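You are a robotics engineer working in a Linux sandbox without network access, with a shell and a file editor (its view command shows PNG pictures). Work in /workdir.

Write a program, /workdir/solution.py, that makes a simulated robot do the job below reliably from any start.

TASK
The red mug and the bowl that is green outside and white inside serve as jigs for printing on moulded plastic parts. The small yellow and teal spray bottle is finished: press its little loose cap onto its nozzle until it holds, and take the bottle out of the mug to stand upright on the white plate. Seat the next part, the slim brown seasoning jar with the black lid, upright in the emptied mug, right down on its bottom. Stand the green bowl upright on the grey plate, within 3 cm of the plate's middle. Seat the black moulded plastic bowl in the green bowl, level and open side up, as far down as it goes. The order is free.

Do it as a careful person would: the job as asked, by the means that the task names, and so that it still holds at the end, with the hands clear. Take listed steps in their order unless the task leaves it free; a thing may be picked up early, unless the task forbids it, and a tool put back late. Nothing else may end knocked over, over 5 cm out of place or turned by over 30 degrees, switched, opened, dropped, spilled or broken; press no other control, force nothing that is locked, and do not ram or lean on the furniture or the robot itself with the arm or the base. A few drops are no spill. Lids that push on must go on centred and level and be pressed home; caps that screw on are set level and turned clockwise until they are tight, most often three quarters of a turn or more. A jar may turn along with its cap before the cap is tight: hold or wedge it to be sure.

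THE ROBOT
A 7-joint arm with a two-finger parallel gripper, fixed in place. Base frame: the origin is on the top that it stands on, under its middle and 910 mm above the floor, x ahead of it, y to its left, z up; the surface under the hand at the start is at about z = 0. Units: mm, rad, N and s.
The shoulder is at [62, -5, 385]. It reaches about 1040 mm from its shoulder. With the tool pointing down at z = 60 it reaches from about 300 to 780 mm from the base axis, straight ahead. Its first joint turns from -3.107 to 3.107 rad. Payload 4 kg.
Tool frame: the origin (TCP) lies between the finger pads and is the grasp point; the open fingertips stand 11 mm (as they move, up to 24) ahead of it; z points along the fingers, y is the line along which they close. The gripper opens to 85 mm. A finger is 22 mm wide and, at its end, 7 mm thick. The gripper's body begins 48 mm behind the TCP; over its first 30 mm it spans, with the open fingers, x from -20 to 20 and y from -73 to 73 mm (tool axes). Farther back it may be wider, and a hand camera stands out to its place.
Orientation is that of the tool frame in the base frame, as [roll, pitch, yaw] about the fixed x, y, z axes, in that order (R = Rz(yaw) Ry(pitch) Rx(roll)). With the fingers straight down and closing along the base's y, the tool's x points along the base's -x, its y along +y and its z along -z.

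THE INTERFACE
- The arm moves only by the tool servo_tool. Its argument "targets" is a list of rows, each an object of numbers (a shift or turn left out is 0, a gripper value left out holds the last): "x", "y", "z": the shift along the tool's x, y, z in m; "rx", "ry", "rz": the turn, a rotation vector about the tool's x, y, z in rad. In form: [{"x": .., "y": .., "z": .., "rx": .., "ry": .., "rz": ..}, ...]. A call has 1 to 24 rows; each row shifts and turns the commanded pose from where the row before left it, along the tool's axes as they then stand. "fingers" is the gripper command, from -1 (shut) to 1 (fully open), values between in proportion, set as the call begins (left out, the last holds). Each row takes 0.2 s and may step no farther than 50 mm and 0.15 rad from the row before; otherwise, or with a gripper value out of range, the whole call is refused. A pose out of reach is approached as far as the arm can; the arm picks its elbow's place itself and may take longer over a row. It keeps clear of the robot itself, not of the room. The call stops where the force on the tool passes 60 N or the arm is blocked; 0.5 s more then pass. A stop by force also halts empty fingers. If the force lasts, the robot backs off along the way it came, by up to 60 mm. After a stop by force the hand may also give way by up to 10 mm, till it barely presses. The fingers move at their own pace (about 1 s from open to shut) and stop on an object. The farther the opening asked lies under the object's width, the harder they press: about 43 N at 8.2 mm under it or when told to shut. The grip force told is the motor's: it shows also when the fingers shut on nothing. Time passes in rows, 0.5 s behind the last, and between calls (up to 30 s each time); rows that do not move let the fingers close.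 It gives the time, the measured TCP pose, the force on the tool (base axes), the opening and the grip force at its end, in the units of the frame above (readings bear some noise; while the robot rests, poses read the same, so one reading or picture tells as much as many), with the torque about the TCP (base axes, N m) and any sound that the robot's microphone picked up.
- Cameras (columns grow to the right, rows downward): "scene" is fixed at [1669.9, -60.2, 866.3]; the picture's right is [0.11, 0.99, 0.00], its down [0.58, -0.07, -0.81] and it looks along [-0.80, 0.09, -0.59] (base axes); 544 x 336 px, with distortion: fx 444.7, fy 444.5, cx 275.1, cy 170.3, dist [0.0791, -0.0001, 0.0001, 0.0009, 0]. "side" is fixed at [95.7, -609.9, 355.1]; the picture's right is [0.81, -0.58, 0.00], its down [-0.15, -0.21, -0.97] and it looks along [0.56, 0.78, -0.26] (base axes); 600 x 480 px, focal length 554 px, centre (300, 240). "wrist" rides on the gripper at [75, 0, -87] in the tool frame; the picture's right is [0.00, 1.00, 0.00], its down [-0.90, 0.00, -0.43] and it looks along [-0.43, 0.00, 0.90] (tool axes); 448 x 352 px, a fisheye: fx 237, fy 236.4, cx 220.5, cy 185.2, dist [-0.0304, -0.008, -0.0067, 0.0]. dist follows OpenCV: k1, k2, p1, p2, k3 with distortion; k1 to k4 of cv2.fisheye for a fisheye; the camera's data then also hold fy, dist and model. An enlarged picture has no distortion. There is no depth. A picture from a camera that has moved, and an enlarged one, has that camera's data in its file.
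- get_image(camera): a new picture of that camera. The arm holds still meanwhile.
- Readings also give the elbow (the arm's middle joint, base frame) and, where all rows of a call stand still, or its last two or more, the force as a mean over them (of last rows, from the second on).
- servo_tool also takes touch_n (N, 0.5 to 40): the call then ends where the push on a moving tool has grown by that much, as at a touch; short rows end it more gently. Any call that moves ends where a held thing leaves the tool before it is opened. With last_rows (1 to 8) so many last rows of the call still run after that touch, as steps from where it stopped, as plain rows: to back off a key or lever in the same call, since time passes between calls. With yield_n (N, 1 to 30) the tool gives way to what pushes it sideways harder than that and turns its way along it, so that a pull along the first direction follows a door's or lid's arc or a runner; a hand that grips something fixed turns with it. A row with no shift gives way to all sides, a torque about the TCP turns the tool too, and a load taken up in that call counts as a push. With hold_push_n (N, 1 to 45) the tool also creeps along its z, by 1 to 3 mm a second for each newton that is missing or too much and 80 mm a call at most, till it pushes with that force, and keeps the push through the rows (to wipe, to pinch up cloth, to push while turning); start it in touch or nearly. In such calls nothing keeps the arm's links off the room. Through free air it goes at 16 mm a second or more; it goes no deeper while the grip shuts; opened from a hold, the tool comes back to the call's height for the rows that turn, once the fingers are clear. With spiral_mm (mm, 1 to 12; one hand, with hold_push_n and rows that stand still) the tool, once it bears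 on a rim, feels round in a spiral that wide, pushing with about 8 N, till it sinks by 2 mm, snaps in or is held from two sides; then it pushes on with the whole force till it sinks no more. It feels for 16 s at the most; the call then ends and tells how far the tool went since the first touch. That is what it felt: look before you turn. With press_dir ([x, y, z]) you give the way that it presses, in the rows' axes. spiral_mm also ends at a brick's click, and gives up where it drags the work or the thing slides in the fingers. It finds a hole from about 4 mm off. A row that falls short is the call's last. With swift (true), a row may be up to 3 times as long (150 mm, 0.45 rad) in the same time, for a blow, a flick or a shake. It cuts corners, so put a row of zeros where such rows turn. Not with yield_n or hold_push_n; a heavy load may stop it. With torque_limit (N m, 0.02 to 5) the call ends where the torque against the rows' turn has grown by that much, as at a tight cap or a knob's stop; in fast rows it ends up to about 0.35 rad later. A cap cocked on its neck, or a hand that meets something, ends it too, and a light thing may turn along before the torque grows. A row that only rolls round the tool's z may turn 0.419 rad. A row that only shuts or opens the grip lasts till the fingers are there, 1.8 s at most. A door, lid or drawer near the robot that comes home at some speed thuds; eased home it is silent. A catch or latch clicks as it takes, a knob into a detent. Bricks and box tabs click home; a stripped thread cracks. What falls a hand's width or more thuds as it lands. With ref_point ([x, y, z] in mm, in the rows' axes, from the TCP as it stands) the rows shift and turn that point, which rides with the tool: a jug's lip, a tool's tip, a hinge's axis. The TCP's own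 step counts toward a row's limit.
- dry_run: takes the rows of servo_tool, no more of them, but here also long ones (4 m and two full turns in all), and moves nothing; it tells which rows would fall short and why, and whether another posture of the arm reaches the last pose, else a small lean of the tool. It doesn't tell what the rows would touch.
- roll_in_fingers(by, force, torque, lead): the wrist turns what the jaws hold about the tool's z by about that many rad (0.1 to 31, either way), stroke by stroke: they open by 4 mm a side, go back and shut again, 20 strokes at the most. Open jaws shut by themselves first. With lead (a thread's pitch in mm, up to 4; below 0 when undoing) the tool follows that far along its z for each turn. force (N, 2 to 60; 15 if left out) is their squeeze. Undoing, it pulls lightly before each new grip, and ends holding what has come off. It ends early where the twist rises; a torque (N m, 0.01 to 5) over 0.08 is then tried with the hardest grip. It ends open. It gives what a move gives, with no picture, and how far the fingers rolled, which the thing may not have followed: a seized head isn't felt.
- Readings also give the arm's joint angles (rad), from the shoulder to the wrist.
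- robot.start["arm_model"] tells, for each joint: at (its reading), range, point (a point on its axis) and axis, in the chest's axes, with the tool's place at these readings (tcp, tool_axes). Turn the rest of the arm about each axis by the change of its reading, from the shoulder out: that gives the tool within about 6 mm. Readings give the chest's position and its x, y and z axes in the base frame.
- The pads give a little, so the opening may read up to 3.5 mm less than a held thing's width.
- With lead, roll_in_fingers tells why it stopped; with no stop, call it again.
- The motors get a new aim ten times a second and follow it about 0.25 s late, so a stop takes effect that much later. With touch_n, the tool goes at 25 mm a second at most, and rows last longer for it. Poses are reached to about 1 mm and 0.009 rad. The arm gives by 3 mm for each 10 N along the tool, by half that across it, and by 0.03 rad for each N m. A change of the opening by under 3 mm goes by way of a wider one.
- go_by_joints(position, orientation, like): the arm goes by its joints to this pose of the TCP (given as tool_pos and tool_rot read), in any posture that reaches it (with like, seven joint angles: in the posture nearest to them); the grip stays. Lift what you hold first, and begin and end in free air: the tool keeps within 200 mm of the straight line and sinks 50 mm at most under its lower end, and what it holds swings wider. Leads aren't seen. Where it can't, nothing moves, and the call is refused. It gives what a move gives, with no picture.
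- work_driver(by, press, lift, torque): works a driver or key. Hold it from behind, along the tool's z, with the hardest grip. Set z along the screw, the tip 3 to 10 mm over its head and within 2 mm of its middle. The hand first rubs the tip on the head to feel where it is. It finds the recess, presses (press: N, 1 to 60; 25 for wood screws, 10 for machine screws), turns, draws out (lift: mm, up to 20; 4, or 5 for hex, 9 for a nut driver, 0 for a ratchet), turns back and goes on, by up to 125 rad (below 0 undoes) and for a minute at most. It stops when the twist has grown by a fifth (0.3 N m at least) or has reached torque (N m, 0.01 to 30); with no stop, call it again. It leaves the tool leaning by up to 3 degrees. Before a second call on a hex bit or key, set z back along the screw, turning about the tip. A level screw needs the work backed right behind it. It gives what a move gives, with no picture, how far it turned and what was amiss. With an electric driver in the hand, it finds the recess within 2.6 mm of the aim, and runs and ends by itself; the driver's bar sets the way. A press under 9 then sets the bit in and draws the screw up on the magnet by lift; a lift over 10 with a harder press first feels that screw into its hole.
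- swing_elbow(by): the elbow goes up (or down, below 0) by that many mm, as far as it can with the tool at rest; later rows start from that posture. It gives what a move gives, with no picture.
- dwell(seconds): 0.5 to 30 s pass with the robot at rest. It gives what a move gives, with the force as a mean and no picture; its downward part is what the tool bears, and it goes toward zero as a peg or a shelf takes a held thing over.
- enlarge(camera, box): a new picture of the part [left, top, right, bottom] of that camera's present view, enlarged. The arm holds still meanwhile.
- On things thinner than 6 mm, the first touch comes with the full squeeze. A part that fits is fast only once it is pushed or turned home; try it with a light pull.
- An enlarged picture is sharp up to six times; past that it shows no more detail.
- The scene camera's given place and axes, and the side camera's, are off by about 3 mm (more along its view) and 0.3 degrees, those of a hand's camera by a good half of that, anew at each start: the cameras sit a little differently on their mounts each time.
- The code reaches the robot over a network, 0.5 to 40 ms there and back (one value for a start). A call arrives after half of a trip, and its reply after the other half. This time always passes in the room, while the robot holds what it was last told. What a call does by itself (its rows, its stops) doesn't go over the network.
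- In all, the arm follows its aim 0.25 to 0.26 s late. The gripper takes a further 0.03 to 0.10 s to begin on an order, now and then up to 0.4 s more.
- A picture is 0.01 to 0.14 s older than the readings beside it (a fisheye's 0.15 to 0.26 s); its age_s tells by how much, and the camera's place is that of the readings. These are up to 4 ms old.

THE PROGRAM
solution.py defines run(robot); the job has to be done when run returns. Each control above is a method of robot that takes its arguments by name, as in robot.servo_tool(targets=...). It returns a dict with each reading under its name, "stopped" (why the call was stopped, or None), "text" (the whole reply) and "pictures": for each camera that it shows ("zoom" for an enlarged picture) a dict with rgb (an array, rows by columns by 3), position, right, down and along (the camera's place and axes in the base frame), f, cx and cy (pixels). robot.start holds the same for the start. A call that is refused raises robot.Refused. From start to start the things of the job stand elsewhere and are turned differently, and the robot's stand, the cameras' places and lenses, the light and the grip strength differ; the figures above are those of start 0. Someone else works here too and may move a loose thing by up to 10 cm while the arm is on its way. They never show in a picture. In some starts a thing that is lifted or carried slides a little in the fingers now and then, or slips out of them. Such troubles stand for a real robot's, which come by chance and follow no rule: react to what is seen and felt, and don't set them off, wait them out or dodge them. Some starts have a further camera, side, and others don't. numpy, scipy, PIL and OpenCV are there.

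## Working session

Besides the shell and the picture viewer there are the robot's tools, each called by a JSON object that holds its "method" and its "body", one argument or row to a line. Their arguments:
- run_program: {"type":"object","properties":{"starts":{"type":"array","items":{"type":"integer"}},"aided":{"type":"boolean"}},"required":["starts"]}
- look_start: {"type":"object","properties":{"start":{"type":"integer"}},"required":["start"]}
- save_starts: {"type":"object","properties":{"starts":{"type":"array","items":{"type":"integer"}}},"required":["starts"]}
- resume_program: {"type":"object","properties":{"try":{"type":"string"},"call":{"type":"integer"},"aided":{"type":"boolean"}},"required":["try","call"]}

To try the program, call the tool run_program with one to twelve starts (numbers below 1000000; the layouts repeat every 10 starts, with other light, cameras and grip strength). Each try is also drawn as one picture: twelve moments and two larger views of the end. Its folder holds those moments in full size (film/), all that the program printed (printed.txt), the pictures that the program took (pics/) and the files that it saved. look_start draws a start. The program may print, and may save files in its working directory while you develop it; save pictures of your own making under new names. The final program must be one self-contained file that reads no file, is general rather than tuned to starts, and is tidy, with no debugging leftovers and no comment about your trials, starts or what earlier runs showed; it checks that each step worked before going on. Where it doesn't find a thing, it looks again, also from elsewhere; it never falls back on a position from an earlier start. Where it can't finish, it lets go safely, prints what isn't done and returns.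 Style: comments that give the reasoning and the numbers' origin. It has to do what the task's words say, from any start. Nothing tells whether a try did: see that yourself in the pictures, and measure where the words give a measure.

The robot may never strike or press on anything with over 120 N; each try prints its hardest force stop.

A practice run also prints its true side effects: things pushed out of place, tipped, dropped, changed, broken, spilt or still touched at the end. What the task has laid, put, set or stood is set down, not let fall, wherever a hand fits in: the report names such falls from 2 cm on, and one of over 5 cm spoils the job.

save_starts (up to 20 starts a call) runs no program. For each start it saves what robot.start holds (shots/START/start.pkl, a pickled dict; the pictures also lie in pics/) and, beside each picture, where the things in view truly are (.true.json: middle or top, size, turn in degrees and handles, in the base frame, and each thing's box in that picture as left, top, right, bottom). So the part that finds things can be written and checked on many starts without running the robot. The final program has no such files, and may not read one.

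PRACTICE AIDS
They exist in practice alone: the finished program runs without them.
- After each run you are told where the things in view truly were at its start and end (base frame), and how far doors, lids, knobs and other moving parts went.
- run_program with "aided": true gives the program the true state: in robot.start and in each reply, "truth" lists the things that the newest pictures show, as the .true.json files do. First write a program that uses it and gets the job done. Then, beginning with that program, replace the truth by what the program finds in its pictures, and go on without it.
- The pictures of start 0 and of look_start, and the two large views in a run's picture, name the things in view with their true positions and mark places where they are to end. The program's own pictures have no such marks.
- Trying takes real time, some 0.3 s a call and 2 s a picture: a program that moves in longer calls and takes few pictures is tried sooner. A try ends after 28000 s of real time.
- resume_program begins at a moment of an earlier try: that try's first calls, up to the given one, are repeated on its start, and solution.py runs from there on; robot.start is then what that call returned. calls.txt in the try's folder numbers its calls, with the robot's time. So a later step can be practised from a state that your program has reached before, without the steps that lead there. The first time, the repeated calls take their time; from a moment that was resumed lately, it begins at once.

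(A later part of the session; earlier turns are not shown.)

```bash
cd /workdir; ls dev; cat dev/build.sh; wc -l dev/*.py; cat dev/vision.py
```

```text
a1.py
a2.py
build.sh
cal.pkl
cal.py
data.py
debug.py
e1.py
e2.py
e3.py
e4.py
e4base.py
e5.py
e6.py
e7.py
job.py
job_v1.py
kin.py
lg.sh
lib0.py
mont.py
p2.py
prof.py
prog.py
rec.py
t1.py
t2.py
t3.py
t4.py
t5.py
v1.py
v2.py
v3.py
v4.py
v5.py
vision.py
vision_v1.py
#!/bin/sh
cd /workdir/dev
if [ "$1" = debug ]; then cat vision.py job.py debug.py > ../solution.py; else cat vision.py job.py > ../solution.py; fi
cat vision.py job.py > prog.py
python3 -m py_compile ../solution.py
    14 dev/a1.py
    19 dev/a2.py
    74 dev/cal.py
    20 dev/data.py
    74 dev/debug.py
    22 dev/e1.py
    43 dev/e2.py
    38 dev/e3.py
   125 dev/e4.py
    82 dev/e4base.py
     8 dev/e5.py
   143 dev/e6.py
    12 dev/e7.py
   703 dev/job.py
   549 dev/job_v1.py
    11 dev/kin.py
   118 dev/lib0.py
    17 dev/mont.py
    18 dev/p2.py
    17 dev/prof.py
  1108 dev/prog.py
    35 dev/rec.py
     9 dev/t1.py
    22 dev/t2.py
    17 dev/t3.py
    21 dev/t4.py
    22 dev/t5.py
     9 dev/v1.py
    17 dev/v2.py
    21 dev/v3.py
    18 dev/v4.py
    13 dev/v5.py
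   405 dev/vision.py
   412 dev/vision_v1.py
  4236 total
from collections import Counter

import cv2
import numpy as np
from scipy.spatial.transform import Rotation

UP = np.array([0., 0., 1.])


def unit(v):
    return v / np.linalg.norm(v)


def heading(angle):
    return np.array([np.cos(angle), np.sin(angle), 0.])


def turn(vector):
    return Rotation.from_rotvec(vector).as_matrix()


def angle_between(a, b):
    return np.arccos(np.clip(a @ b, -1., 1.))


# ---------------------------------------------------------------------------
# The things of the job
# ---------------------------------------------------------------------------

class Shape:
    """A thing of the job as a body of revolution; all figures in mm.

    profile: (radius, height) corners of the outer wall from the foot up.
    lines:   (radius, height) of circles that show as edges inside the outline.
    paint:   (colour, radius, height, share): at least that share of the circle has that colour.
    mark:    (radius, height) of the circle by which the thing is first spotted from above.
    least:   the score that a find must reach: higher for plain round things, which have look-alikes
             in a kitchen, lower for those that are partly clear or as dark as the table.
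    handle:  (radius, height) of the room that a handle may take up, whichever way it points.
    """

    def __init__(self, profile, lines, paint, mark, least, handle=(0, 0)):
        self.profile = np.array(profile, float)
        self.lines, self.paint, self.mark, self.least = lines, paint, mark, least
        self.radius, self.height = self.profile.max(axis=0)
        # Cross sections 6 mm apart stand in for the solid, for lines of sight and for clearances.
        self.heights = np.union1d(self.profile[:, 1], np.arange(0, self.height, 6.))
        self.radii = np.interp(self.heights, self.profile[:, 1], self.profile[:, 0])
        self.girths = np.maximum(self.radii, handle[0] * (self.heights < handle[1]))


# The profiles are measured from enlarged pictures of the parts.
BOTTLE_WALL = [(23, 0), (23, 108.5), (21.4, 115), (15.4, 124.9), (15.5, 125), (15.3, 140.3), (14, 142.4)]
BOTTLE_PAINT = [("yellow", 22, 113, .45), ("yellow", 19, 120, .5), ("pale", 13, 143, .7)]
SHAPES = {
    "cap": Shape([(12, 0), (12.1, 31), (11, 32)], [],
                 [("pale", 4, 32, .9), ("pale", 8.5, 32, .7), ("pale", 12, 16, .55)], (12, 31), .62),
    "bottle": Shape(BOTTLE_WALL + [(8, 143), (8.1, 152)], [(15.5, 125)], BOTTLE_PAINT, (15.5, 135), .42),
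    "capped bottle": Shape(BOTTLE_WALL + [(12, 143.5), (12.1, 174), (11, 175)], [(15.5, 125)],
                           BOTTLE_PAINT[:2] + [("pale", 7, 175, .8)], (15.5, 135), .42),
    "jar": Shape([(26.5, 0), (28.5, 6), (28.3, 129.5), (24, 133)], [(28.4, 67.5), (28.4, 102.5)],
                 [("dark", 10, 134, .6), ("dark", 22, 133, .7), ("dark", 28.5, 116, .7)], (28.5, 129), .42),
    "mug": Shape([(37, 0), (38.6, 4.5), (39.1, 93.6), (38.2, 95.3)], [(36.7, 95.2)],
                 [("red", 39, 80, .55), ("red", 39, 45, .6)], (38, 95), .45, handle=(77, 85)),
    "green bowl": Shape([(33, 0), (35, 8), (52.5, 21), (65, 35), (70.7, 47.5), (74.8, 65.3), (74.4, 67)],
                        [(73.7, 67)], [("pale", 20, 67, .9), ("pale", 65, 67, .9), ("green", 70.7, 47, .35)],
                        (74, 67), .62),
    "black bowl": Shape([(55, 0), (56.5, 3.5), (70, 51), (82.7, 53.4), (81, 58.3)], [],
                        [("black", 45, 58, .7), ("black", 65, 58, .7)], (82, 56), .62),
    "white plate": Shape([(60, 0), (110.1, 23.7), (109.8, 24.6)], [],
                         [("white", 80, 25, .8), ("white", 100, 25, .8)], (110, 24), .62),
    "grey plate": Shape([(60, 0), (100, 18.1), (99, 20.3)], [],
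                        [("grey", 70, 20, .8), ("grey", 90, 20, .8)], (100, 19), .62),
}


class Body:
    """A shape at a place: the middle of its foot and the direction of its axis."""

    def __init__(self, kind, foot, axis=UP):
        self.kind, self.shape = kind, SHAPES[kind]
        self.foot, self.axis = np.array(foot, float), unit(np.array(axis, float))
        self.score = 0.

    @property
    def tilt(self):
        return angle_between(self.axis, UP)

    def at(self, height):
        return self.foot + height * self.axis

    def moved(self, shift=(0., 0., 0.), rotation=np.eye(3), about=(0., 0., 0.)):
        about = np.asarray(about)
        return Body(self.kind, about + rotation @ (self.foot - about) + shift, rotation @ self.axis)

    def facing(self, eye):
        """Radial axes toward and across the eye, and the eye's radius and height."""
        height = (eye - self.foot) @ self.axis
        out = eye - self.at(height) + np.array([1e-4, 2e-4, 3e-4])
        toward = unit(out - (out @ self.axis) * self.axis)
        return toward, np.cross(self.axis, toward), np.linalg.norm(out), height

    def circle(self, radius, height, eye, count):
        """Points of a circle, its tangents there and the cosines of their bearings from the eye."""
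        toward, across = self.facing(eye)[:2]
        angle = (np.arange(count)[:, None] + .5) * 2 * np.pi / count
        cos, sin = np.cos(angle), np.sin(angle)
        return self.at(height) + radius * (cos * toward + sin * across), cos * across - sin * toward, cos[:, 0]

    def outline(self, eye):
        """Points and tangents of the edges that the eye would see, were nothing in the way."""
        toward, across, distance, level = self.facing(eye)
        wall = self.shape.profile
        sides = np.diff(np.vstack([(0, 0), wall, (0, wall[-1, 1])]), axis=0)
        spacing = max(1.5, self.shape.radius / 15)
        points, tangents = [], []
        for i, (radius, height) in enumerate(wall):
            # A corner is on the outline where just one of its two faces is turned to the eye.
            ring, along, cos = self.circle(radius, height, eye, int(2 * np.pi * radius / spacing))
            front = [dz * (distance * cos - radius) - dr * (level - height) > 0 for dr, dz in sides[i:i + 2]]
            points.append(ring[front[0] != front[1]])
            tangents.append(along[front[0] != front[1]])
        for (r0, z0), (r1, z1) in zip(wall[:-1], wall[1:]):
            # A cone's outline is the pair of its straight lines that the line of sight grazes.
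            cos = (r0 + (r1 - r0) * (level - z0) / (z1 - z0)) / distance
            count = int(np.hypot(r1 - r0, z1 - z0) * distance / np.hypot(distance, level - z0) / spacing)
            if abs(cos) < 1 and count:
                for sign in (-1, 1):
                    out = cos * toward + sign * np.sqrt(1 - cos * cos) * across
                    low, high = self.at(z0) + r0 * out, self.at(z1) + r1 * out
                    points.append(low + (np.arange(count)[:, None] + .5) / count * (high - low))
                    tangents.append(np.tile(unit(high - low), (count, 1)))
        for radius, height in self.shape.lines:
            ring, along, _ = self.circle(radius, height, eye, int(2 * np.pi * radius / spacing))
            points.append(ring)
            tangents.append(along)
        return np.vstack(points), np.vstack(tangents)

    def hides(self, points, eye, margin):
        """Which points this body, grown by the margin, hides from the eye."""
        toward, across, distance, level = self.facing(eye)
        x, y, z = ((points - self.foot) @ np.column_stack([toward, across, self.axis])).T[:, :, None]
        part = (self.shape.heights - z) / (level - z + 1e-6)
        inside = np.hypot(x + part * (distance - x), y * (1 - part)) < self.shape.radii + margin
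        return (inside & (part > 1e-3) & (part < 1)).any(axis=1)

    def distances(self, points):
        """How far each point is from this body, a handle included."""
        along = (points - self.foot) @ self.axis
        out = np.linalg.norm(points - self.foot - along[:, None] * self.axis, axis=1)
        return np.hypot(np.maximum(out[:, None] - self.shape.girths, 0),
                        along[:, None] - self.shape.heights).min(axis=1)


# ---------------------------------------------------------------------------
# Pictures
# ---------------------------------------------------------------------------

def fingertip(opening):
    """How far the fingertips stand ahead of the TCP: 11 mm when open, 24 mm when shut."""
    return 24. - 13. * (opening / 85.) ** 2.4


class View:
    """A picture with its camera, and the hand as it stood (place, axes, opening) if it is in it."""

    def __init__(self, picture, hand=None, whole=None, mount_error=0.):
        self.camera, self.hand, self.enlarged = picture, hand, whole is not None
        self.eye = np.asarray(picture["position"], float) + mount_error
        self.axes = np.column_stack([picture["right"], picture["down"], picture["along"]])
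        rgb = picture["rgb"].astype(np.float32) / 255
        # The light's cast is taken from the pale, unclipped pixels of the whole picture: the
        # worktop and the plates. An enlarged picture may hold none of them.
        if whole is None:
            pixels = rgb.reshape(-1, 3)
            top = pixels.max(axis=1)
            pale = pixels[(top > .35) & (top < .95) & (pixels.min(axis=1) > .75 * top)]
            cast = np.median(pale / pale.mean(axis=1, keepdims=True), axis=0) if len(pale) > 200 else np.ones(3)
            self.cast = cast.astype(np.float32)
        else:
            self.cast = whole.cast
        self.lab = cv2.cvtColor(np.clip(rgb / self.cast, 0, 1), cv2.COLOR_RGB2Lab)
        self.tensors, self.colours = {}, {}

    def project(self, points):
        x, y, z = np.moveaxis((points - self.eye) @ self.axes, -1, 0)
        k = self.camera.get("dist")
        if self.camera.get("model") == "fisheye":
            radius = np.hypot(x, y) + 1e-9
            angle = np.arctan2(radius, z)
            scale = angle * np.polyval([k[3], k[2], k[1], k[0], 1], angle ** 2) / radius
        else:
            scale = 1 / np.maximum(z, 1.)
            if k is not None:
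                scale = scale * np.polyval([k[4], k[1], k[0], 1], (x * x + y * y) * scale ** 2)
        f = self.camera["f"]
        return np.stack([self.camera["cx"] + f * x * scale,
                         self.camera["cy"] + self.camera.get("fy", f) * y * scale], axis=-1)

    def pixels_per_mm(self, point):
        return self.camera["f"] / np.linalg.norm(point - self.eye)

    def sees(self, points, others=()):
        """Which points lie in the picture, and behind neither the hand nor other things."""
        rays = points - self.eye
        pixels = self.project(points)
        seen = ((pixels > 3) & (pixels < np.array(self.lab.shape[1::-1]) - 4)).all(axis=1)
        # The fisheye goes black 60 degrees off its axis.
        seen &= rays @ self.axes[:, 2] > .52 * np.linalg.norm(rays, axis=1)
        if self.hand is not None:
            place, axes, opening = self.hand
            eye, rays = (self.eye - place) @ axes, rays @ axes + 1e-6
            tip, half = fingertip(opening), opening / 2
            boxes = [((-20, -45, -110), (20, 45, -53))]
            for side in (-1, 1):
                boxes += [((-13, side * (half - 1), tip - 40), (13, side * (half + 14), tip + 2)),
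                          ((-20, side * .7 * half, -95), (20, side * 78, tip - 38))]
            for corners in boxes:
                crossings = (np.array(corners)[:, None] - eye) / rays
                enter, leave = crossings.min(axis=0).max(axis=1), crossings.max(axis=0).min(axis=1)
                seen &= ~((enter < leave) & (enter < 1) & (leave > 0))
        for other in others:
            seen &= ~other.hides(points, self.eye, 2.)
        return seen

    @staticmethod
    def sample(image, pixels):
        grid = pixels.astype(np.float32)
        if grid.ndim == 2:
            return cv2.remap(image, grid[None], None, cv2.INTER_LINEAR)[0]
        return cv2.remap(image, grid, None, cv2.INTER_LINEAR)

    def tensor(self, blur):
        """The products (xx, xy, yy) of the colour gradient, scaled to read as a step in Lab."""
        if blur not in self.tensors:
            self.tensors[blur] = gradient_products(self.lab, blur)
        return self.tensors[blur]

    def colour(self, name):
        """A picture that is 1 where the colour is met. The limits lie well between the things'
        own Lab values and those of the brown table and the other things round them."""
        if name not in self.colours:
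            light, a, b = cv2.split(cv2.GaussianBlur(self.lab, (0, 0), .6))
            chroma = np.hypot(a, b)
            self.colours[name] = {
                "white": lambda: (light > 52) & (chroma < 16),
                "pale": lambda: (light > 14) & (chroma < 16) & (a < 2.5 + .04 * light),
                "grey": lambda: (light > 14) & (light < 85) & (a < 4) & (b < 3) & (chroma < 12),
                "dark": lambda: (light < 45) & (chroma < 11),
                "black": lambda: (light < 20) & (chroma < 8),
                "red": lambda: (a > 20) & (a > .8 * b) & (b > 8),
                "yellow": lambda: (b > 17) & (abs(a) < .4 * b) & (light > 30),
                "green": lambda: (a < -7) & (b > -2),
            }[name]().astype(np.float32)
        return self.colours[name]


def gradient_products(lab, blur):
    # Colour counts 1.5-fold: the jar's lid and the table are about equally dark.
    smooth = cv2.GaussianBlur(lab, (0, 0), blur) * np.float32([1, 1.5, 1.5]) * (2.5 * blur)
    dx = cv2.Sobel(smooth, cv2.CV_32F, 1, 0, scale=1 / 8)
    dy = cv2.Sobel(smooth, cv2.CV_32F, 0, 1, scale=1 / 8)
    return np.dstack([(dx * dx).sum(axis=2), (dx * dy).sum(axis=2), (dy * dy).sum(axis=2)])


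# ---------------------------------------------------------------------------
# Finding and measuring things
# ---------------------------------------------------------------------------

FAINT = 3.5  # a Lab step of this size counts as half an edge; grain stays under it
FLAT = [(10., 0., 0.), (0., 10., 0.)]  # the ways in which a standing thing may be off


def visible_outline(view, body, others):
    """The outline's visible points, their pixels and normals there, and the visible share."""
    points, tangents = body.outline(view.eye)
    own = ~body.hides(points, view.eye, -.7)
    seen = own & view.sees(points, others)
    points, tangents = points[seen], tangents[seen]
    pixels = view.project(points)
    along = view.project(points + .2 * tangents) - pixels
    normals = along[:, ::-1] * (1, -1) / (np.linalg.norm(along, axis=1, keepdims=True) + 1e-9)
    return points, pixels, normals, seen.sum() / max(own.sum(), 1)


def edge_profiles(view, pixels, normals, offsets, blur):
    """Along each normal: the step across the outline, and how cleanly it runs with it (to 1)."""
    products = view.sample(view.tensor(blur), pixels[:, None] + offsets[None, :, None] * normals[:, None])
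    xx, xy, yy = np.moveaxis(products, -1, 0)
    nx, ny = normals[:, :1], normals[:, 1:]
    across = np.maximum(xx * nx * nx + 2 * xy * nx * ny + yy * ny * ny, 0)
    return np.sqrt(across), (across - 3 * (xx + yy - across)) / (xx + yy + FAINT ** 2)


def paint_score(view, body, others):
    """1 where all visible painted circles have their colour; each miss takes its share off."""
    score = 1.
    for colour, radius, height, share in body.shape.paint:
        ring = body.circle(radius, height, view.eye, 40)[0]
        ring = ring[view.sees(ring, others) & ~body.hides(ring, view.eye, -.7)]
        if len(ring) >= 6:
            score *= .3 + .7 * min(1., view.sample(view.colour(colour), view.project(ring)).mean() / share)
    return score


def judge(view, body, others, blur=1.):
    """How well the picture bears the body out (0 to 1), and how much of it is in sight."""
    _, pixels, normals, share = visible_outline(view, body, others)
    if len(pixels) < 8:
        return 0., 0.
    play = max(.8, .5 * view.pixels_per_mm(body.at(body.shape.mark[1])))
    clean = edge_profiles(view, pixels, normals, np.linspace(-play, play, 5), blur)[1]
    return np.clip(clean.max(axis=1), 0, 1).mean() * paint_score(view, body, others), share


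def fit(views, body, others, shifts, turns=(), about=None, reach=4.):
    """Moves the body till its outline lies on the pictures' edges.

    shifts and turns (rotation vectors about the point) are the ways in which it may move, each
    as long as the likely error. Edges are sought within reach (mm), then ever nearer.
    """
    about = body.foot if about is None else about
    shifts, turns = np.reshape(shifts, (-1, 3)), np.reshape(turns, (-1, 3))
    first, amounts = body, np.zeros(len(shifts) + len(turns))
    for window in np.geomspace(reach, min(reach, 1.), 6):
        rows, misses, weights = [], [], []
        for view in views:
            points, pixels, normals, _ = visible_outline(view, body, others)
            if len(points) < 8:
                continue
            scale = view.pixels_per_mm(points.mean(axis=0))
            span = max(2., window * scale)
            offsets = np.arange(-span - 1, span + 1.1, .5)
            step, clean = edge_profiles(view, pixels, normals, offsets, 2. if span > 12 else 1.)
            peak = (step >= np.roll(step, 1, axis=1)) & (step > np.roll(step, -1, axis=1))
            merit = peak * np.clip(clean, 0, 1) * step ** .6 * np.exp(-(offsets / span) ** 2)
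            i, j = np.arange(len(points)), merit[:, 1:-1].argmax(axis=1) + 1
            before, top, after = step[i, j - 1], step[i, j], step[i, j + 1]
            vertex = np.clip(.5 * (before - after) / (before - 2 * top + after - 1e-9), -.5, .5)
            motions = [np.broadcast_to(s, points.shape) for s in shifts] + [np.cross(t, points - about) for t in turns]
            rows.append(np.column_stack([((view.project(points + .01 * m) - pixels) * normals).sum(axis=1) / .01
                                         for m in motions]) / span)
            misses.append((offsets[j] + .5 * vertex) / span)
            weights.append(np.clip(clean[i, j], 0, 1) * (merit[i, j] > 0))
        if not rows:
            break
        rows, misses, weights = np.vstack(rows), np.concatenate(misses), np.concatenate(weights)
        change = np.zeros_like(amounts)
        for cut in (1., .5, .3, .3):
            # Points that caught a foreign edge lose their say (Cauchy weights).
            say = 10 * weights / (1 + ((misses - rows @ change) / cut) ** 2) ** 2
            change = np.linalg.solve(rows.T @ (say[:, None] * rows) + np.eye(len(change)),
                                     rows.T @ (say * misses) - amounts)
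        amounts = amounts + change
        body = first.moved(amounts[:len(shifts)] @ shifts, turn(amounts[len(shifts):] @ turns), about)
    body.score = verdict(views, body, others)
    return body


def verdict(views, body, others):
    """The score over several pictures, each by how much of the body it shows."""
    scores, shares = np.array([judge(view, body, others) for view in views]).T
    weights = shares ** 2
    return float(scores @ weights / max(weights.sum(), .12))


def spot(view, kind, level, middle, reach, count):
    """Likely places of an upright thing with its foot at that level.

    The picture is laid flat on the plane of the thing's mark, where that is a circle of known
    size. Places score by the edges that run along this circle, and by the thing's colours.
    """
    shape = SHAPES[kind]
    radius, height = shape.mark
    cell = 1.5 if radius < 30 else 2.5
    ticks = np.arange(-reach - shape.radius, reach + shape.radius, cell)
    x, y = np.meshgrid(middle[0] + ticks, middle[1] + ticks)

    def plane(z):
        return np.dstack([x, y, np.full_like(x, level + z)])

    def band(r):
        u, v = np.meshgrid(*[np.arange(-int(r / cell) - 3, int(r / cell) + 4)] * 2)
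        weight = np.exp(-(np.hypot(u, v) - r / cell) ** 2)
        return (weight / weight.sum()).astype(np.float32), np.arctan2(v, u).astype(np.float32)

    coarse = plane(height)[::3, ::3]
    seen = view.sees(coarse.reshape(-1, 3)).reshape(coarse.shape[:2]).astype(np.float32)
    seen = cv2.resize(seen, x.shape)
    flat = view.sample(view.lab, view.project(plane(height)))
    xx, xy, yy = cv2.split(gradient_products(flat, 1.))
    norm = seen / (xx + yy + FAINT ** 2)
    weight, bearing = band(radius)
    score = (cv2.filter2D((xx - yy) * norm, -1, weight * np.cos(2 * bearing))
             + cv2.filter2D(2 * xy * norm, -1, weight * np.sin(2 * bearing)))
    score /= np.maximum(cv2.filter2D(seen, -1, weight), .6)
    for colour, r, z, share in shape.paint[:2]:
        weight = band(r)[0]
        painted = view.sample(view.colour(colour), view.project(plane(z)))
        met = (cv2.filter2D(painted * seen, -1, weight) + .05) / (cv2.filter2D(seen, -1, weight) + .05)
        score *= .3 + .7 * np.minimum(met / share, 1)
    score[np.hypot(x - middle[0], y - middle[1]) > reach] = 0
    peaks = np.argwhere((score == cv2.dilate(score, np.ones((7, 7)))) & (score > .06))
    peaks = peaks[np.argsort(-score[tuple(peaks.T)])[:count]]
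    return [Body(kind, (x[i, j], y[i, j], level)) for i, j in peaks]
```

```bash
cd /workdir; sed -n 1,420p dev/job.py
```

```text
# ---------------------------------------------------------------------------
# The arm
# ---------------------------------------------------------------------------

class Trouble(Exception):
    """A step did not go as planned; the text says how."""


def bearing_of(vector):
    return np.arctan2(vector[1], vector[0])


def pointing_down(bearing, lean=0.):
    """Tool axes with the hand camera toward the bearing and the fingers down, or leaning that way."""
    x = heading(bearing)
    return np.column_stack([x, np.cross(x, UP), -UP]) @ turn((0, lean, 0))


def blend(first, last, part):
    """Tool axes part of the way from first to last. The camera swings round by the far side,
    because the last joint has its stop where the camera faces the robot."""
    bearings = [bearing_of(axes[:, 0]) for axes in (first, last)]
    leans = [Rotation.from_matrix(pointing_down(bearing).T @ axes).as_rotvec()
             for bearing, axes in zip(bearings, (first, last))]
    return pointing_down(np.interp(part, (0, 1), bearings)) @ turn(leans[0] + part * (leans[1] - leans[0]))


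class Arm:
    """The robot's controls in terms of poses in the base frame."""

    def __init__(self, robot):
        self.robot, self.loaded = robot, False
        self.mount_error = np.zeros(3)  # of the hand camera, in tool axes
        self.note(robot.start)

    def note(self, reply):
        self.reply = reply
        self.place = np.array(reply["tool_pos"], float)
        self.axes = Rotation.from_euler("xyz", reply["tool_rot"]).as_matrix()
        self.opening = reply["gripper_width"]
        # The thinnest thing, the black bowl's wall, reads 3 mm.
        if self.loaded and (self.opening < 1.5 or "left the tool" in (reply["stopped"] or "")):
            self.loaded = False
            raise Trouble("the thing left the fingers")

    def unfold(self):
        """Takes the posture with the elbow up and the wrist's rolls at zero, high over the table:
        from there the hand can turn far either way."""
        orientation = Rotation.from_matrix(pointing_down(0.)).as_euler("xyz")
        self.note(self.robot.go_by_joints(position=[560, 0, 330], orientation=orientation.tolist(),
                                          like=[0, .6, 0, 1.3, 0, 1.24, 0]))

    def stroke(self, place, axes, pace=35., touch=None):
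        """Goes straight to the pose at pace mm a row. Tells whether a touch (N) ended the way."""
        first, shift = self.axes, place - self.place
        twist = Rotation.from_matrix(first.T @ axes).magnitude()
        twist += abs(bearing_of(axes[:, 0]) - bearing_of(first[:, 0])) * (twist > 2)
        count = int(max(np.linalg.norm(shift) / pace, twist / .11)) + 1
        poses = [blend(first, axes, part) for part in np.linspace(0, 1, count + 1)]
        rows = [dict(zip(("x", "y", "z", "rx", "ry", "rz"), map(float, (
            *(shift @ old / count / 1000), *Rotation.from_matrix(old.T @ new).as_rotvec()))))
            for old, new in zip(poses, poses[1:])]
        for i in range(0, count, 24):
            self.note(self.robot.servo_tool(targets=rows[i:i + 24], **({"touch_n": touch} if touch else {})))
            if self.reply["stopped"] and not touch:
                raise Trouble("the arm stopped: " + self.reply["stopped"])
            if self.reply["stopped"]:
                return True
        if np.linalg.norm(self.place - place) > 25:
            raise Trouble("the arm fell short")
        return False

    def move(self, place, axes=None, within=None):
        """Goes to the pose through free air. Friction in the joints leaves the tool a little off,
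        so for close work the rest is made up until it is within that many mm."""
        axes = self.axes if axes is None else axes
        self.stroke(place, axes)
        for _ in range(4 if within else 0):
            askew = Rotation.from_matrix(self.axes.T @ axes).magnitude()
            if np.linalg.norm(self.place - place) < within and askew < .01:
                break
            self.stroke(place, axes)

    def lower(self, depth, touch, pace=2.):
        """Goes down till it touches. The stop comes 0.25 s late and the arm gives 3 mm for 10 N,
        so the overshoot is about 4 N for each mm of pace."""
        return self.stroke(self.place - depth * UP, self.axes, pace, touch)

    def fingers(self, opening):
        self.loaded = False
        self.note(self.robot.servo_tool(targets=[{}], fingers=float(np.clip(opening / 42.5 - 1, -1, 1))))
        self.loaded = opening == 0 and self.opening > 1.5

    def borne(self):
        """The weight that the tool bears, as a mean over a second."""
        self.note(self.robot.dwell(seconds=1.))
        return -self.reply["mean force"][2]

    def look(self, *bodies):
        """A picture from the hand, and a second, enlarged one of the given bodies if that adds detail."""
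        # The picture is up to 0.26 s older than the pose that comes with it, so the arm rests first.
        self.note(self.robot.dwell(seconds=.5))
        hand, error = (self.place, self.axes, self.opening), self.axes @ self.mount_error
        whole = View(self.robot.get_image(camera="wrist")["pictures"]["wrist"], hand, None, error)
        if not bodies:
            return [whole]
        pixels = whole.project(np.vstack([body.outline(whole.eye)[0] for body in bodies]))
        middle = (pixels.min(axis=0) + pixels.max(axis=0)) / 2
        # Enlarging is sharp up to six times, which is a box of 76 px; past half the picture it gains little.
        half = max(38, np.ptp(pixels, axis=0).max() / 2 + 12)
        if half > 110 or (middle < half).any() or (middle + half > whole.lab.shape[1::-1]).any():
            return [whole]
        box = [int(round(edge)) for edge in (*(middle - half), *(middle + half))]
        return [whole, View(self.robot.enlarge(camera="wrist", box=box)["pictures"]["zoom"], hand, whole, error)]


# ---------------------------------------------------------------------------
# Choosing grips and ways
# ---------------------------------------------------------------------------

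class Grip:
    """How a thing is held; mm and rad.

    The point at (radius, height) of the thing lies on the tool's axis, ahead of the TCP by
    ahead. lean is that of the wall between the pads. The fingers come at opening, and shut
    they should read within widths. play is how far the thing's weight may turn it in the
    pads, about the tool's x and y.
    """

    def __init__(self, radius, height, ahead, lean, opening, widths, play):
        self.radius, self.height, self.ahead, self.lean = radius, height, ahead, lean
        self.opening, self.widths, self.play = opening, widths, play

    def pose(self, body, out, side, pitch):
        """The tool's pose with the pads closing along the radial direction out, pitched about that."""
        out = unit(out - (out @ body.axis) * body.axis)
        z = -np.cos(self.lean) * body.axis - np.sin(self.lean) * out
        y = side * (np.cos(self.lean) * out - np.sin(self.lean) * body.axis)
        axes = np.column_stack([np.cross(y, z), y, z]) @ turn((0, pitch, 0))
        return body.at(self.height) + self.radius * out - self.ahead * axes[:, 2], axes


GRIPS = {
    # The fingertips end 10 mm above the cap's open end, clear of the bottle's collar.
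    "cap": Grip(0, 21, 12, 0., 50, (21, 27), (0., 0.)),
    # Only the collar stands out of the mug far enough; the fingertips stay 5 mm above the shoulder.
    "bottle": Grip(0, 134, 19, 0., 58, (27, 34), (.01, .04)),
    # By the lid, so that the fingertips end above the mug's rim. The flip lid's tab adds 4 mm to the
    # width; a pad on it could lift the lid, so such a grip does not pass.
    "jar": Grip(0, 112, 5, 0., 85, (53, 58.3), (.01, .04)),
    # The bowls are wider than the gripper and are pinched at the rim.
    "green bowl": Grip(73, 54.5, 12, .26, 36, (6, 15), (.06, .06)),
    # 15 mm deep: seated, this rim stands only 19 mm above the green one.
    "black bowl": Grip(71.5, 52, 16.5, .32, 30, (2, 8), (.06, .06)),
}
GRIPS["capped bottle"] = GRIPS["bottle"]

# How far above its holder's foot a thing's foot lies when it is seated there.
SEATS = {
    "cap": {"bottle": 143.},
    "bottle": {"mug": 7., "white plate": 6.},
    "capped bottle": {"mug": 7., "white plate": 6.},
    "jar": {"mug": 7.},
    "green bowl": {"grey plate": 6.},
    "black bowl": {"green bowl": 28.5},
}

SHOULDER = np.array([60., 0., 385.])
CRUISE = 215.  # the empty hand crosses at this height, its fingertips above the capped bottle (183 mm)
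STAND_OFF = 60.  # this far back from any grip the fingertips are clear of the thing


def spare_reach(place, axes):
    """By the arm's model the wrist lies 309.5 mm behind the TCP, and 735 mm from the shoulder at most."""
    return 735 - np.linalg.norm(place - 309.5 * axes[:, 2] - SHOULDER)


def hand_balls(place, axes, opening):
    """Middles and radii of balls that cover the fingers, their linkage, the camera and the wrist."""
    half = opening / 2
    balls = [(0, 0, -75, 26), (0, 0, -110, 40), (83, 0, -104, 22), (-41, 0, -107, 24), (0, 0, -160, 48),
             (0, 0, -220, 48)]
    for side in (-1, 1):
        balls += [(0, side * (half + 4), 12, 11), (0, side * (half + 7), -10, 13), (0, side * (half + 18), -38, 16),
                  (0, side * (half / 2 + 38), -60, 18), (0, side * 58, -82, 18)]
    balls = np.array(balls, float)
    return place + balls[:, :3] @ axes.T, balls[:, 3]


def awkwardness(place, axes, opening, obstacles, swing):
    """The cost of working at a pose: 0 is ideal, over 100 is not to be tried.

    swing is the camera's best bearing, counted from straight away from the robot.
    """
    middles, radii = hand_balls(place, axes, opening)
    gaps = np.array([(body.distances(middles) - radii).min() for body in obstacles] + [99.])
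    hover = place - STAND_OFF * axes[:, 2]
    reach = min(spare_reach(place, axes), spare_reach(place + 115 * UP, axes),
                spare_reach(np.append(hover[:2], CRUISE), axes))
    bearing = bearing_of(axes[:, 0]) - bearing_of(place - SHOULDER)
    barred = gaps.min() < 3 or reach < 3 or abs(bearing) > 2.45 or (middles[:, 2] - radii).min() < 2
    twist = 5 * abs(bearing - swing) + 15 * max(abs(bearing) - np.pi / 2, 0)
    return np.maximum(25 - gaps, 0).sum() + max(20 - reach, 0) + twist + 100 * barred


# ---------------------------------------------------------------------------
# The job
# ---------------------------------------------------------------------------

# Where the hand looks from, as (TCP, bearing, lean): far and near first, then from the sides.
OUTLOOKS = [[((700, 100, 300), .15, .35), ((520, 80, 330), .15, .2)],
            [((660, -110, 300), -.2, .3), ((620, 210, 300), .3, .3), ((420, -20, 330), 0., .1)]]
WORKSPACE = (620., 80.), 460.  # middle and radius of the part of the table that is searched
STILL_THERE = .35  # where a thing was last seen, a third of its outline is proof enough
SURE = .7  # under this score, a better match nearby is looked for
STRAYED = 125.  # someone may move a thing by up to 10 cm
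LEVEL = np.radians(3.5)  # twice the doubt of a tilt that is measured from a rim's ellipse

# How far from its holder's middle a thing may stand: on a plate's flat (of the 30 mm allowed on
# the grey one, 10 are kept for doubt), or within the play that the mug or the bowl leaves it.
LEEWAY = {"white plate": 35., "grey plate": 20., "green bowl": 10., "mug": 13.}


def apart(a, b):
    """The level distance between two bodies' feet."""
    return np.linalg.norm((a.foot - b.foot)[:2])


class Job:
    def __init__(self, robot):
        self.arm, self.troubles = Arm(robot), (Trouble, robot.Refused)
        self.things = {}  # what stands about, by kind
        self.held = None  # the body in the fingers, in tool axes
        self.origin = None  # where that was taken from
        self.swing = 0.  # the camera's best bearing for the present grip
        self.bottle = "bottle"

    # -- Knowing where things are --

    def hold(self, body):
        self.held = body.moved(-self.arm.place).moved(rotation=self.arm.axes.T)

    def carried(self):
        return self.held.moved(self.arm.place, self.arm.axes)

    def others(self, kind):
        standing = [body for body in self.things.values() if body.kind != kind]
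        return standing + ([self.carried()] if self.held else [])

    def holder_of(self, body):
        """The thing that this body stands in or on, if any."""
        holders = (self.things.get(kind) for kind in SEATS.get(body.kind, ()))
        return next((holder for holder in holders if holder and apart(body, holder) < .5 * holder.shape.radius), None)

    def seat(self, kind, holder):
        """The thing as it would stand in the middle of its holder."""
        return Body(kind, self.things[holder].foot + SEATS[kind][holder] * UP)

    def rested(self, body):
        """The body upright on what lies under it; one picture tells its height poorly."""
        holder = self.holder_of(body)
        return Body(body.kind, np.append(body.foot[:2], self.seat(body.kind, holder.kind).foot[2] if holder else 0.))

    def has_room(self, body):
        """No thing stands inside another, unless one of them is the other's holder."""
        return all(apart(body, other) > min(body.shape.radius, other.shape.radius)
                   or other.kind in SEATS.get(body.kind, ()) or body.kind in SEATS.get(other.kind, ())
                   for other in self.things.values() if other.kind != body.kind)

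    def measure(self, old, views):
        """Fits a body at rest to the pictures. A bowl may rest askew, the other things cannot."""
        others = self.others(old.kind)
        body = fit(views, self.rested(old), others, FLAT, reach=7.)
        if "bowl" in old.kind:
            start = old if old.tilt > LEVEL else body
            askew = fit(views, start, others, FLAT + [3 * UP], [(.1, 0, 0), (0, .1, 0)],
                        start.at(start.shape.height), reach=7.)
            if askew.tilt > LEVEL and askew.score > max(body.score + .05, SURE):
                return askew
        return body

    def search(self, kind, views, middle, reach):
        """The best match for the thing within reach of the middle, on the table or in a holder."""
        regions = [(0., middle, reach)]
        for holder in set(SEATS.get(kind, ())) & set(self.things):
            foot = self.seat(kind, holder).foot
            regions.append((foot[2], foot, .5 * SHAPES[holder].radius))
        spotted = []
        for view in views:
            for level, *region in [] if view.enlarged else regions:
                spotted += [body for body in spot(view, kind, level, *region, 5)
                            if abs(self.rested(body).foot[2] - level) < 2 and self.has_room(body)
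                            and all(apart(body, old) > 5 for old in spotted)]
        found = [fit(views, body, self.others(kind), FLAT) for body in spotted]
        best = max(found, key=lambda body: body.score, default=None)
        return best if best and best.score > best.shape.least else None

    def recognise(self, kind, views):
        """The thing measured anew, where it was last seen or where it has been moved to, or None."""
        body = self.measure(self.things[kind], views)
        if body.score < SURE:
            better = self.search(kind, views, body.foot, STRAYED)
            if better and better.score > body.score + .1:
                return better
        return body if body.score > STILL_THERE else None

    def survey(self, kinds):
        """Finds the things from high up. What is not found is sought from other places too."""
        views = []
        for outlooks in OUTLOOKS:
            for place, bearing, lean in outlooks:
                self.travel(np.array(place, float), pointing_down(bearing, lean))
                views += self.arm.look()
            missing = []
            for kind in kinds:
                body = kind in self.things and self.recognise(kind, views) or self.search(kind, views, *WORKSPACE)
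                if body:
                    self.things[kind] = body
                else:
                    missing.append(kind)
            kinds = missing
            if not missing:
                return
        for kind in missing:
            self.things.pop(kind, None)

    def still_at(self, kind, views, within):
        """Measures a thing anew and tells whether it is that near to where it was thought to be.
        If the pictures do not show it, the hand goes to look for it from elsewhere."""
        old, body = self.things[kind], self.recognise(kind, views)
        if body:
            self.things[kind] = body
            return apart(body, old) < within
        self.survey([kind])
        if kind not in self.things:
            raise Trouble("the %s is nowhere to be seen" % kind)
        return False

    def notice_changes(self, views, busy):
        """Follows up the other things in plain sight, so that the ways keep clear of them."""
        for kind, old in list(self.things.items()):
            if kind != busy and judge(views[0], old, self.others(kind))[1] > .7:
                body = self.recognise(kind, views[:1])
                if body and apart(body, old) > 10:
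                    self.things[kind] = body

    def measure_held(self, views):
        """Measures how the thing sits in the fingers. It may have slid along the pads or turned a
        little; each mm of a supposed slide must be paid for with a better match."""
        x, y, z = self.arm.axes.T
        grip, known = GRIPS[self.held.kind], self.carried()
        turns, pads = [grip.play[0] * x, grip.play[1] * y], self.arm.place + grip.ahead * z

        def slide(body):
            return body.at(grip.height) - known.at(grip.height)

        fits = [fit(views, known.moved(shift), [], [4 * x, y, 4 * z], turns, pads)
                for shift in (0 * x, 7 * x, -7 * x, 7 * z, -7 * z)]
        body = max(fits, key=lambda body: body.score - .004 * np.linalg.norm(slide(body)))
        if not grip.radius and abs(slide(body) @ z) < 2:
            # Depth from size is good to 2 mm only, and its error would pass into the sideways place.
            body = fit(views, body.moved(-(slide(body) @ z) * z), [], [4 * x, y], turns, pads)
        if body.score > STILL_THERE:
            self.hold(body)

    def true_up_camera(self):
        """The gripped thing still stands at a known height, so its size in the picture tells how far
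        the hand camera is off its told place along the line of sight, where it errs most."""
        views = self.arm.look(self.carried())
        seen = fit(views, self.carried(), [], 4 * np.eye(3))
        sight = seen.at(seen.shape.height / 2) - views[0].eye
        error = sight * (self.origin.foot[2] - seen.foot[2]) / sight[2]
        if seen.score > SURE and np.linalg.norm(error) < 8:
            self.arm.mount_error += error @ self.arm.axes
            self.hold(seen.moved(error))

    # -- Moving --

    def clear_height(self, place, axes):
        """The least height of the TCP at which the hand and its load pass over that spot."""
        point = np.append(place[:2], 0.)
        middles, radii = hand_balls(point, axes, self.arm.opening)
        lows, height = middles[:, 2] - radii - 15, CRUISE
        if self.held:
            # A load may slide by 10 mm, and a wide one may sag by 0.2 rad.
            load = self.held.moved(point, axes)
            ends = np.array([load.foot, load.at(load.shape.height)])
            middles, radii = np.vstack([middles, ends]), np.append(radii, [load.shape.radius] * 2)
            lows = np.append(lows, ends[:, 2] - load.shape.radius * (np.sin(load.tilt) + .2) - 20)
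            height = 10 - lows.min()
        for body in self.things.values():
            near = np.linalg.norm((middles - body.foot)[:, :2], axis=1) < radii + body.shape.girths.max() + 20
            if near.any():
                height = max(height, body.at(body.shape.height)[2] - lows[near].min())
        return height

    def travel(self, place, axes):
        """Goes up, across and down to the pose, no higher than it takes to pass over all things."""
        arm = self.arm
        height = max(self.clear_height(arm.place + part * (place - arm.place), blend(arm.axes, axes, part))
                     for part in np.linspace(0, 1, 30))
        if arm.place[2] < height - 3:
            arm.move(np.append(arm.place[:2], height))
        arm.move(np.append(place[:2], max(height, place[2])), axes)
        if place[2] < height - 3:
            arm.move(place, axes)

    def obstacles(self, body):
        """The things that the hand must keep clear of while it works at this body."""
        holder = self.holder_of(body)
        return [other for other in self.things.values() if other.kind != body.kind and other is not holder]

    # -- Taking hold --

    def best_grip(self, body, side, pitch, shunned=None):
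        """The cheapest radial direction for a grip of that style on the body, with its cost."""
        grip, obstacles = GRIPS[body.kind], self.obstacles(body)
        swing = -side * np.pi / 2 if grip.radius else 0.
```

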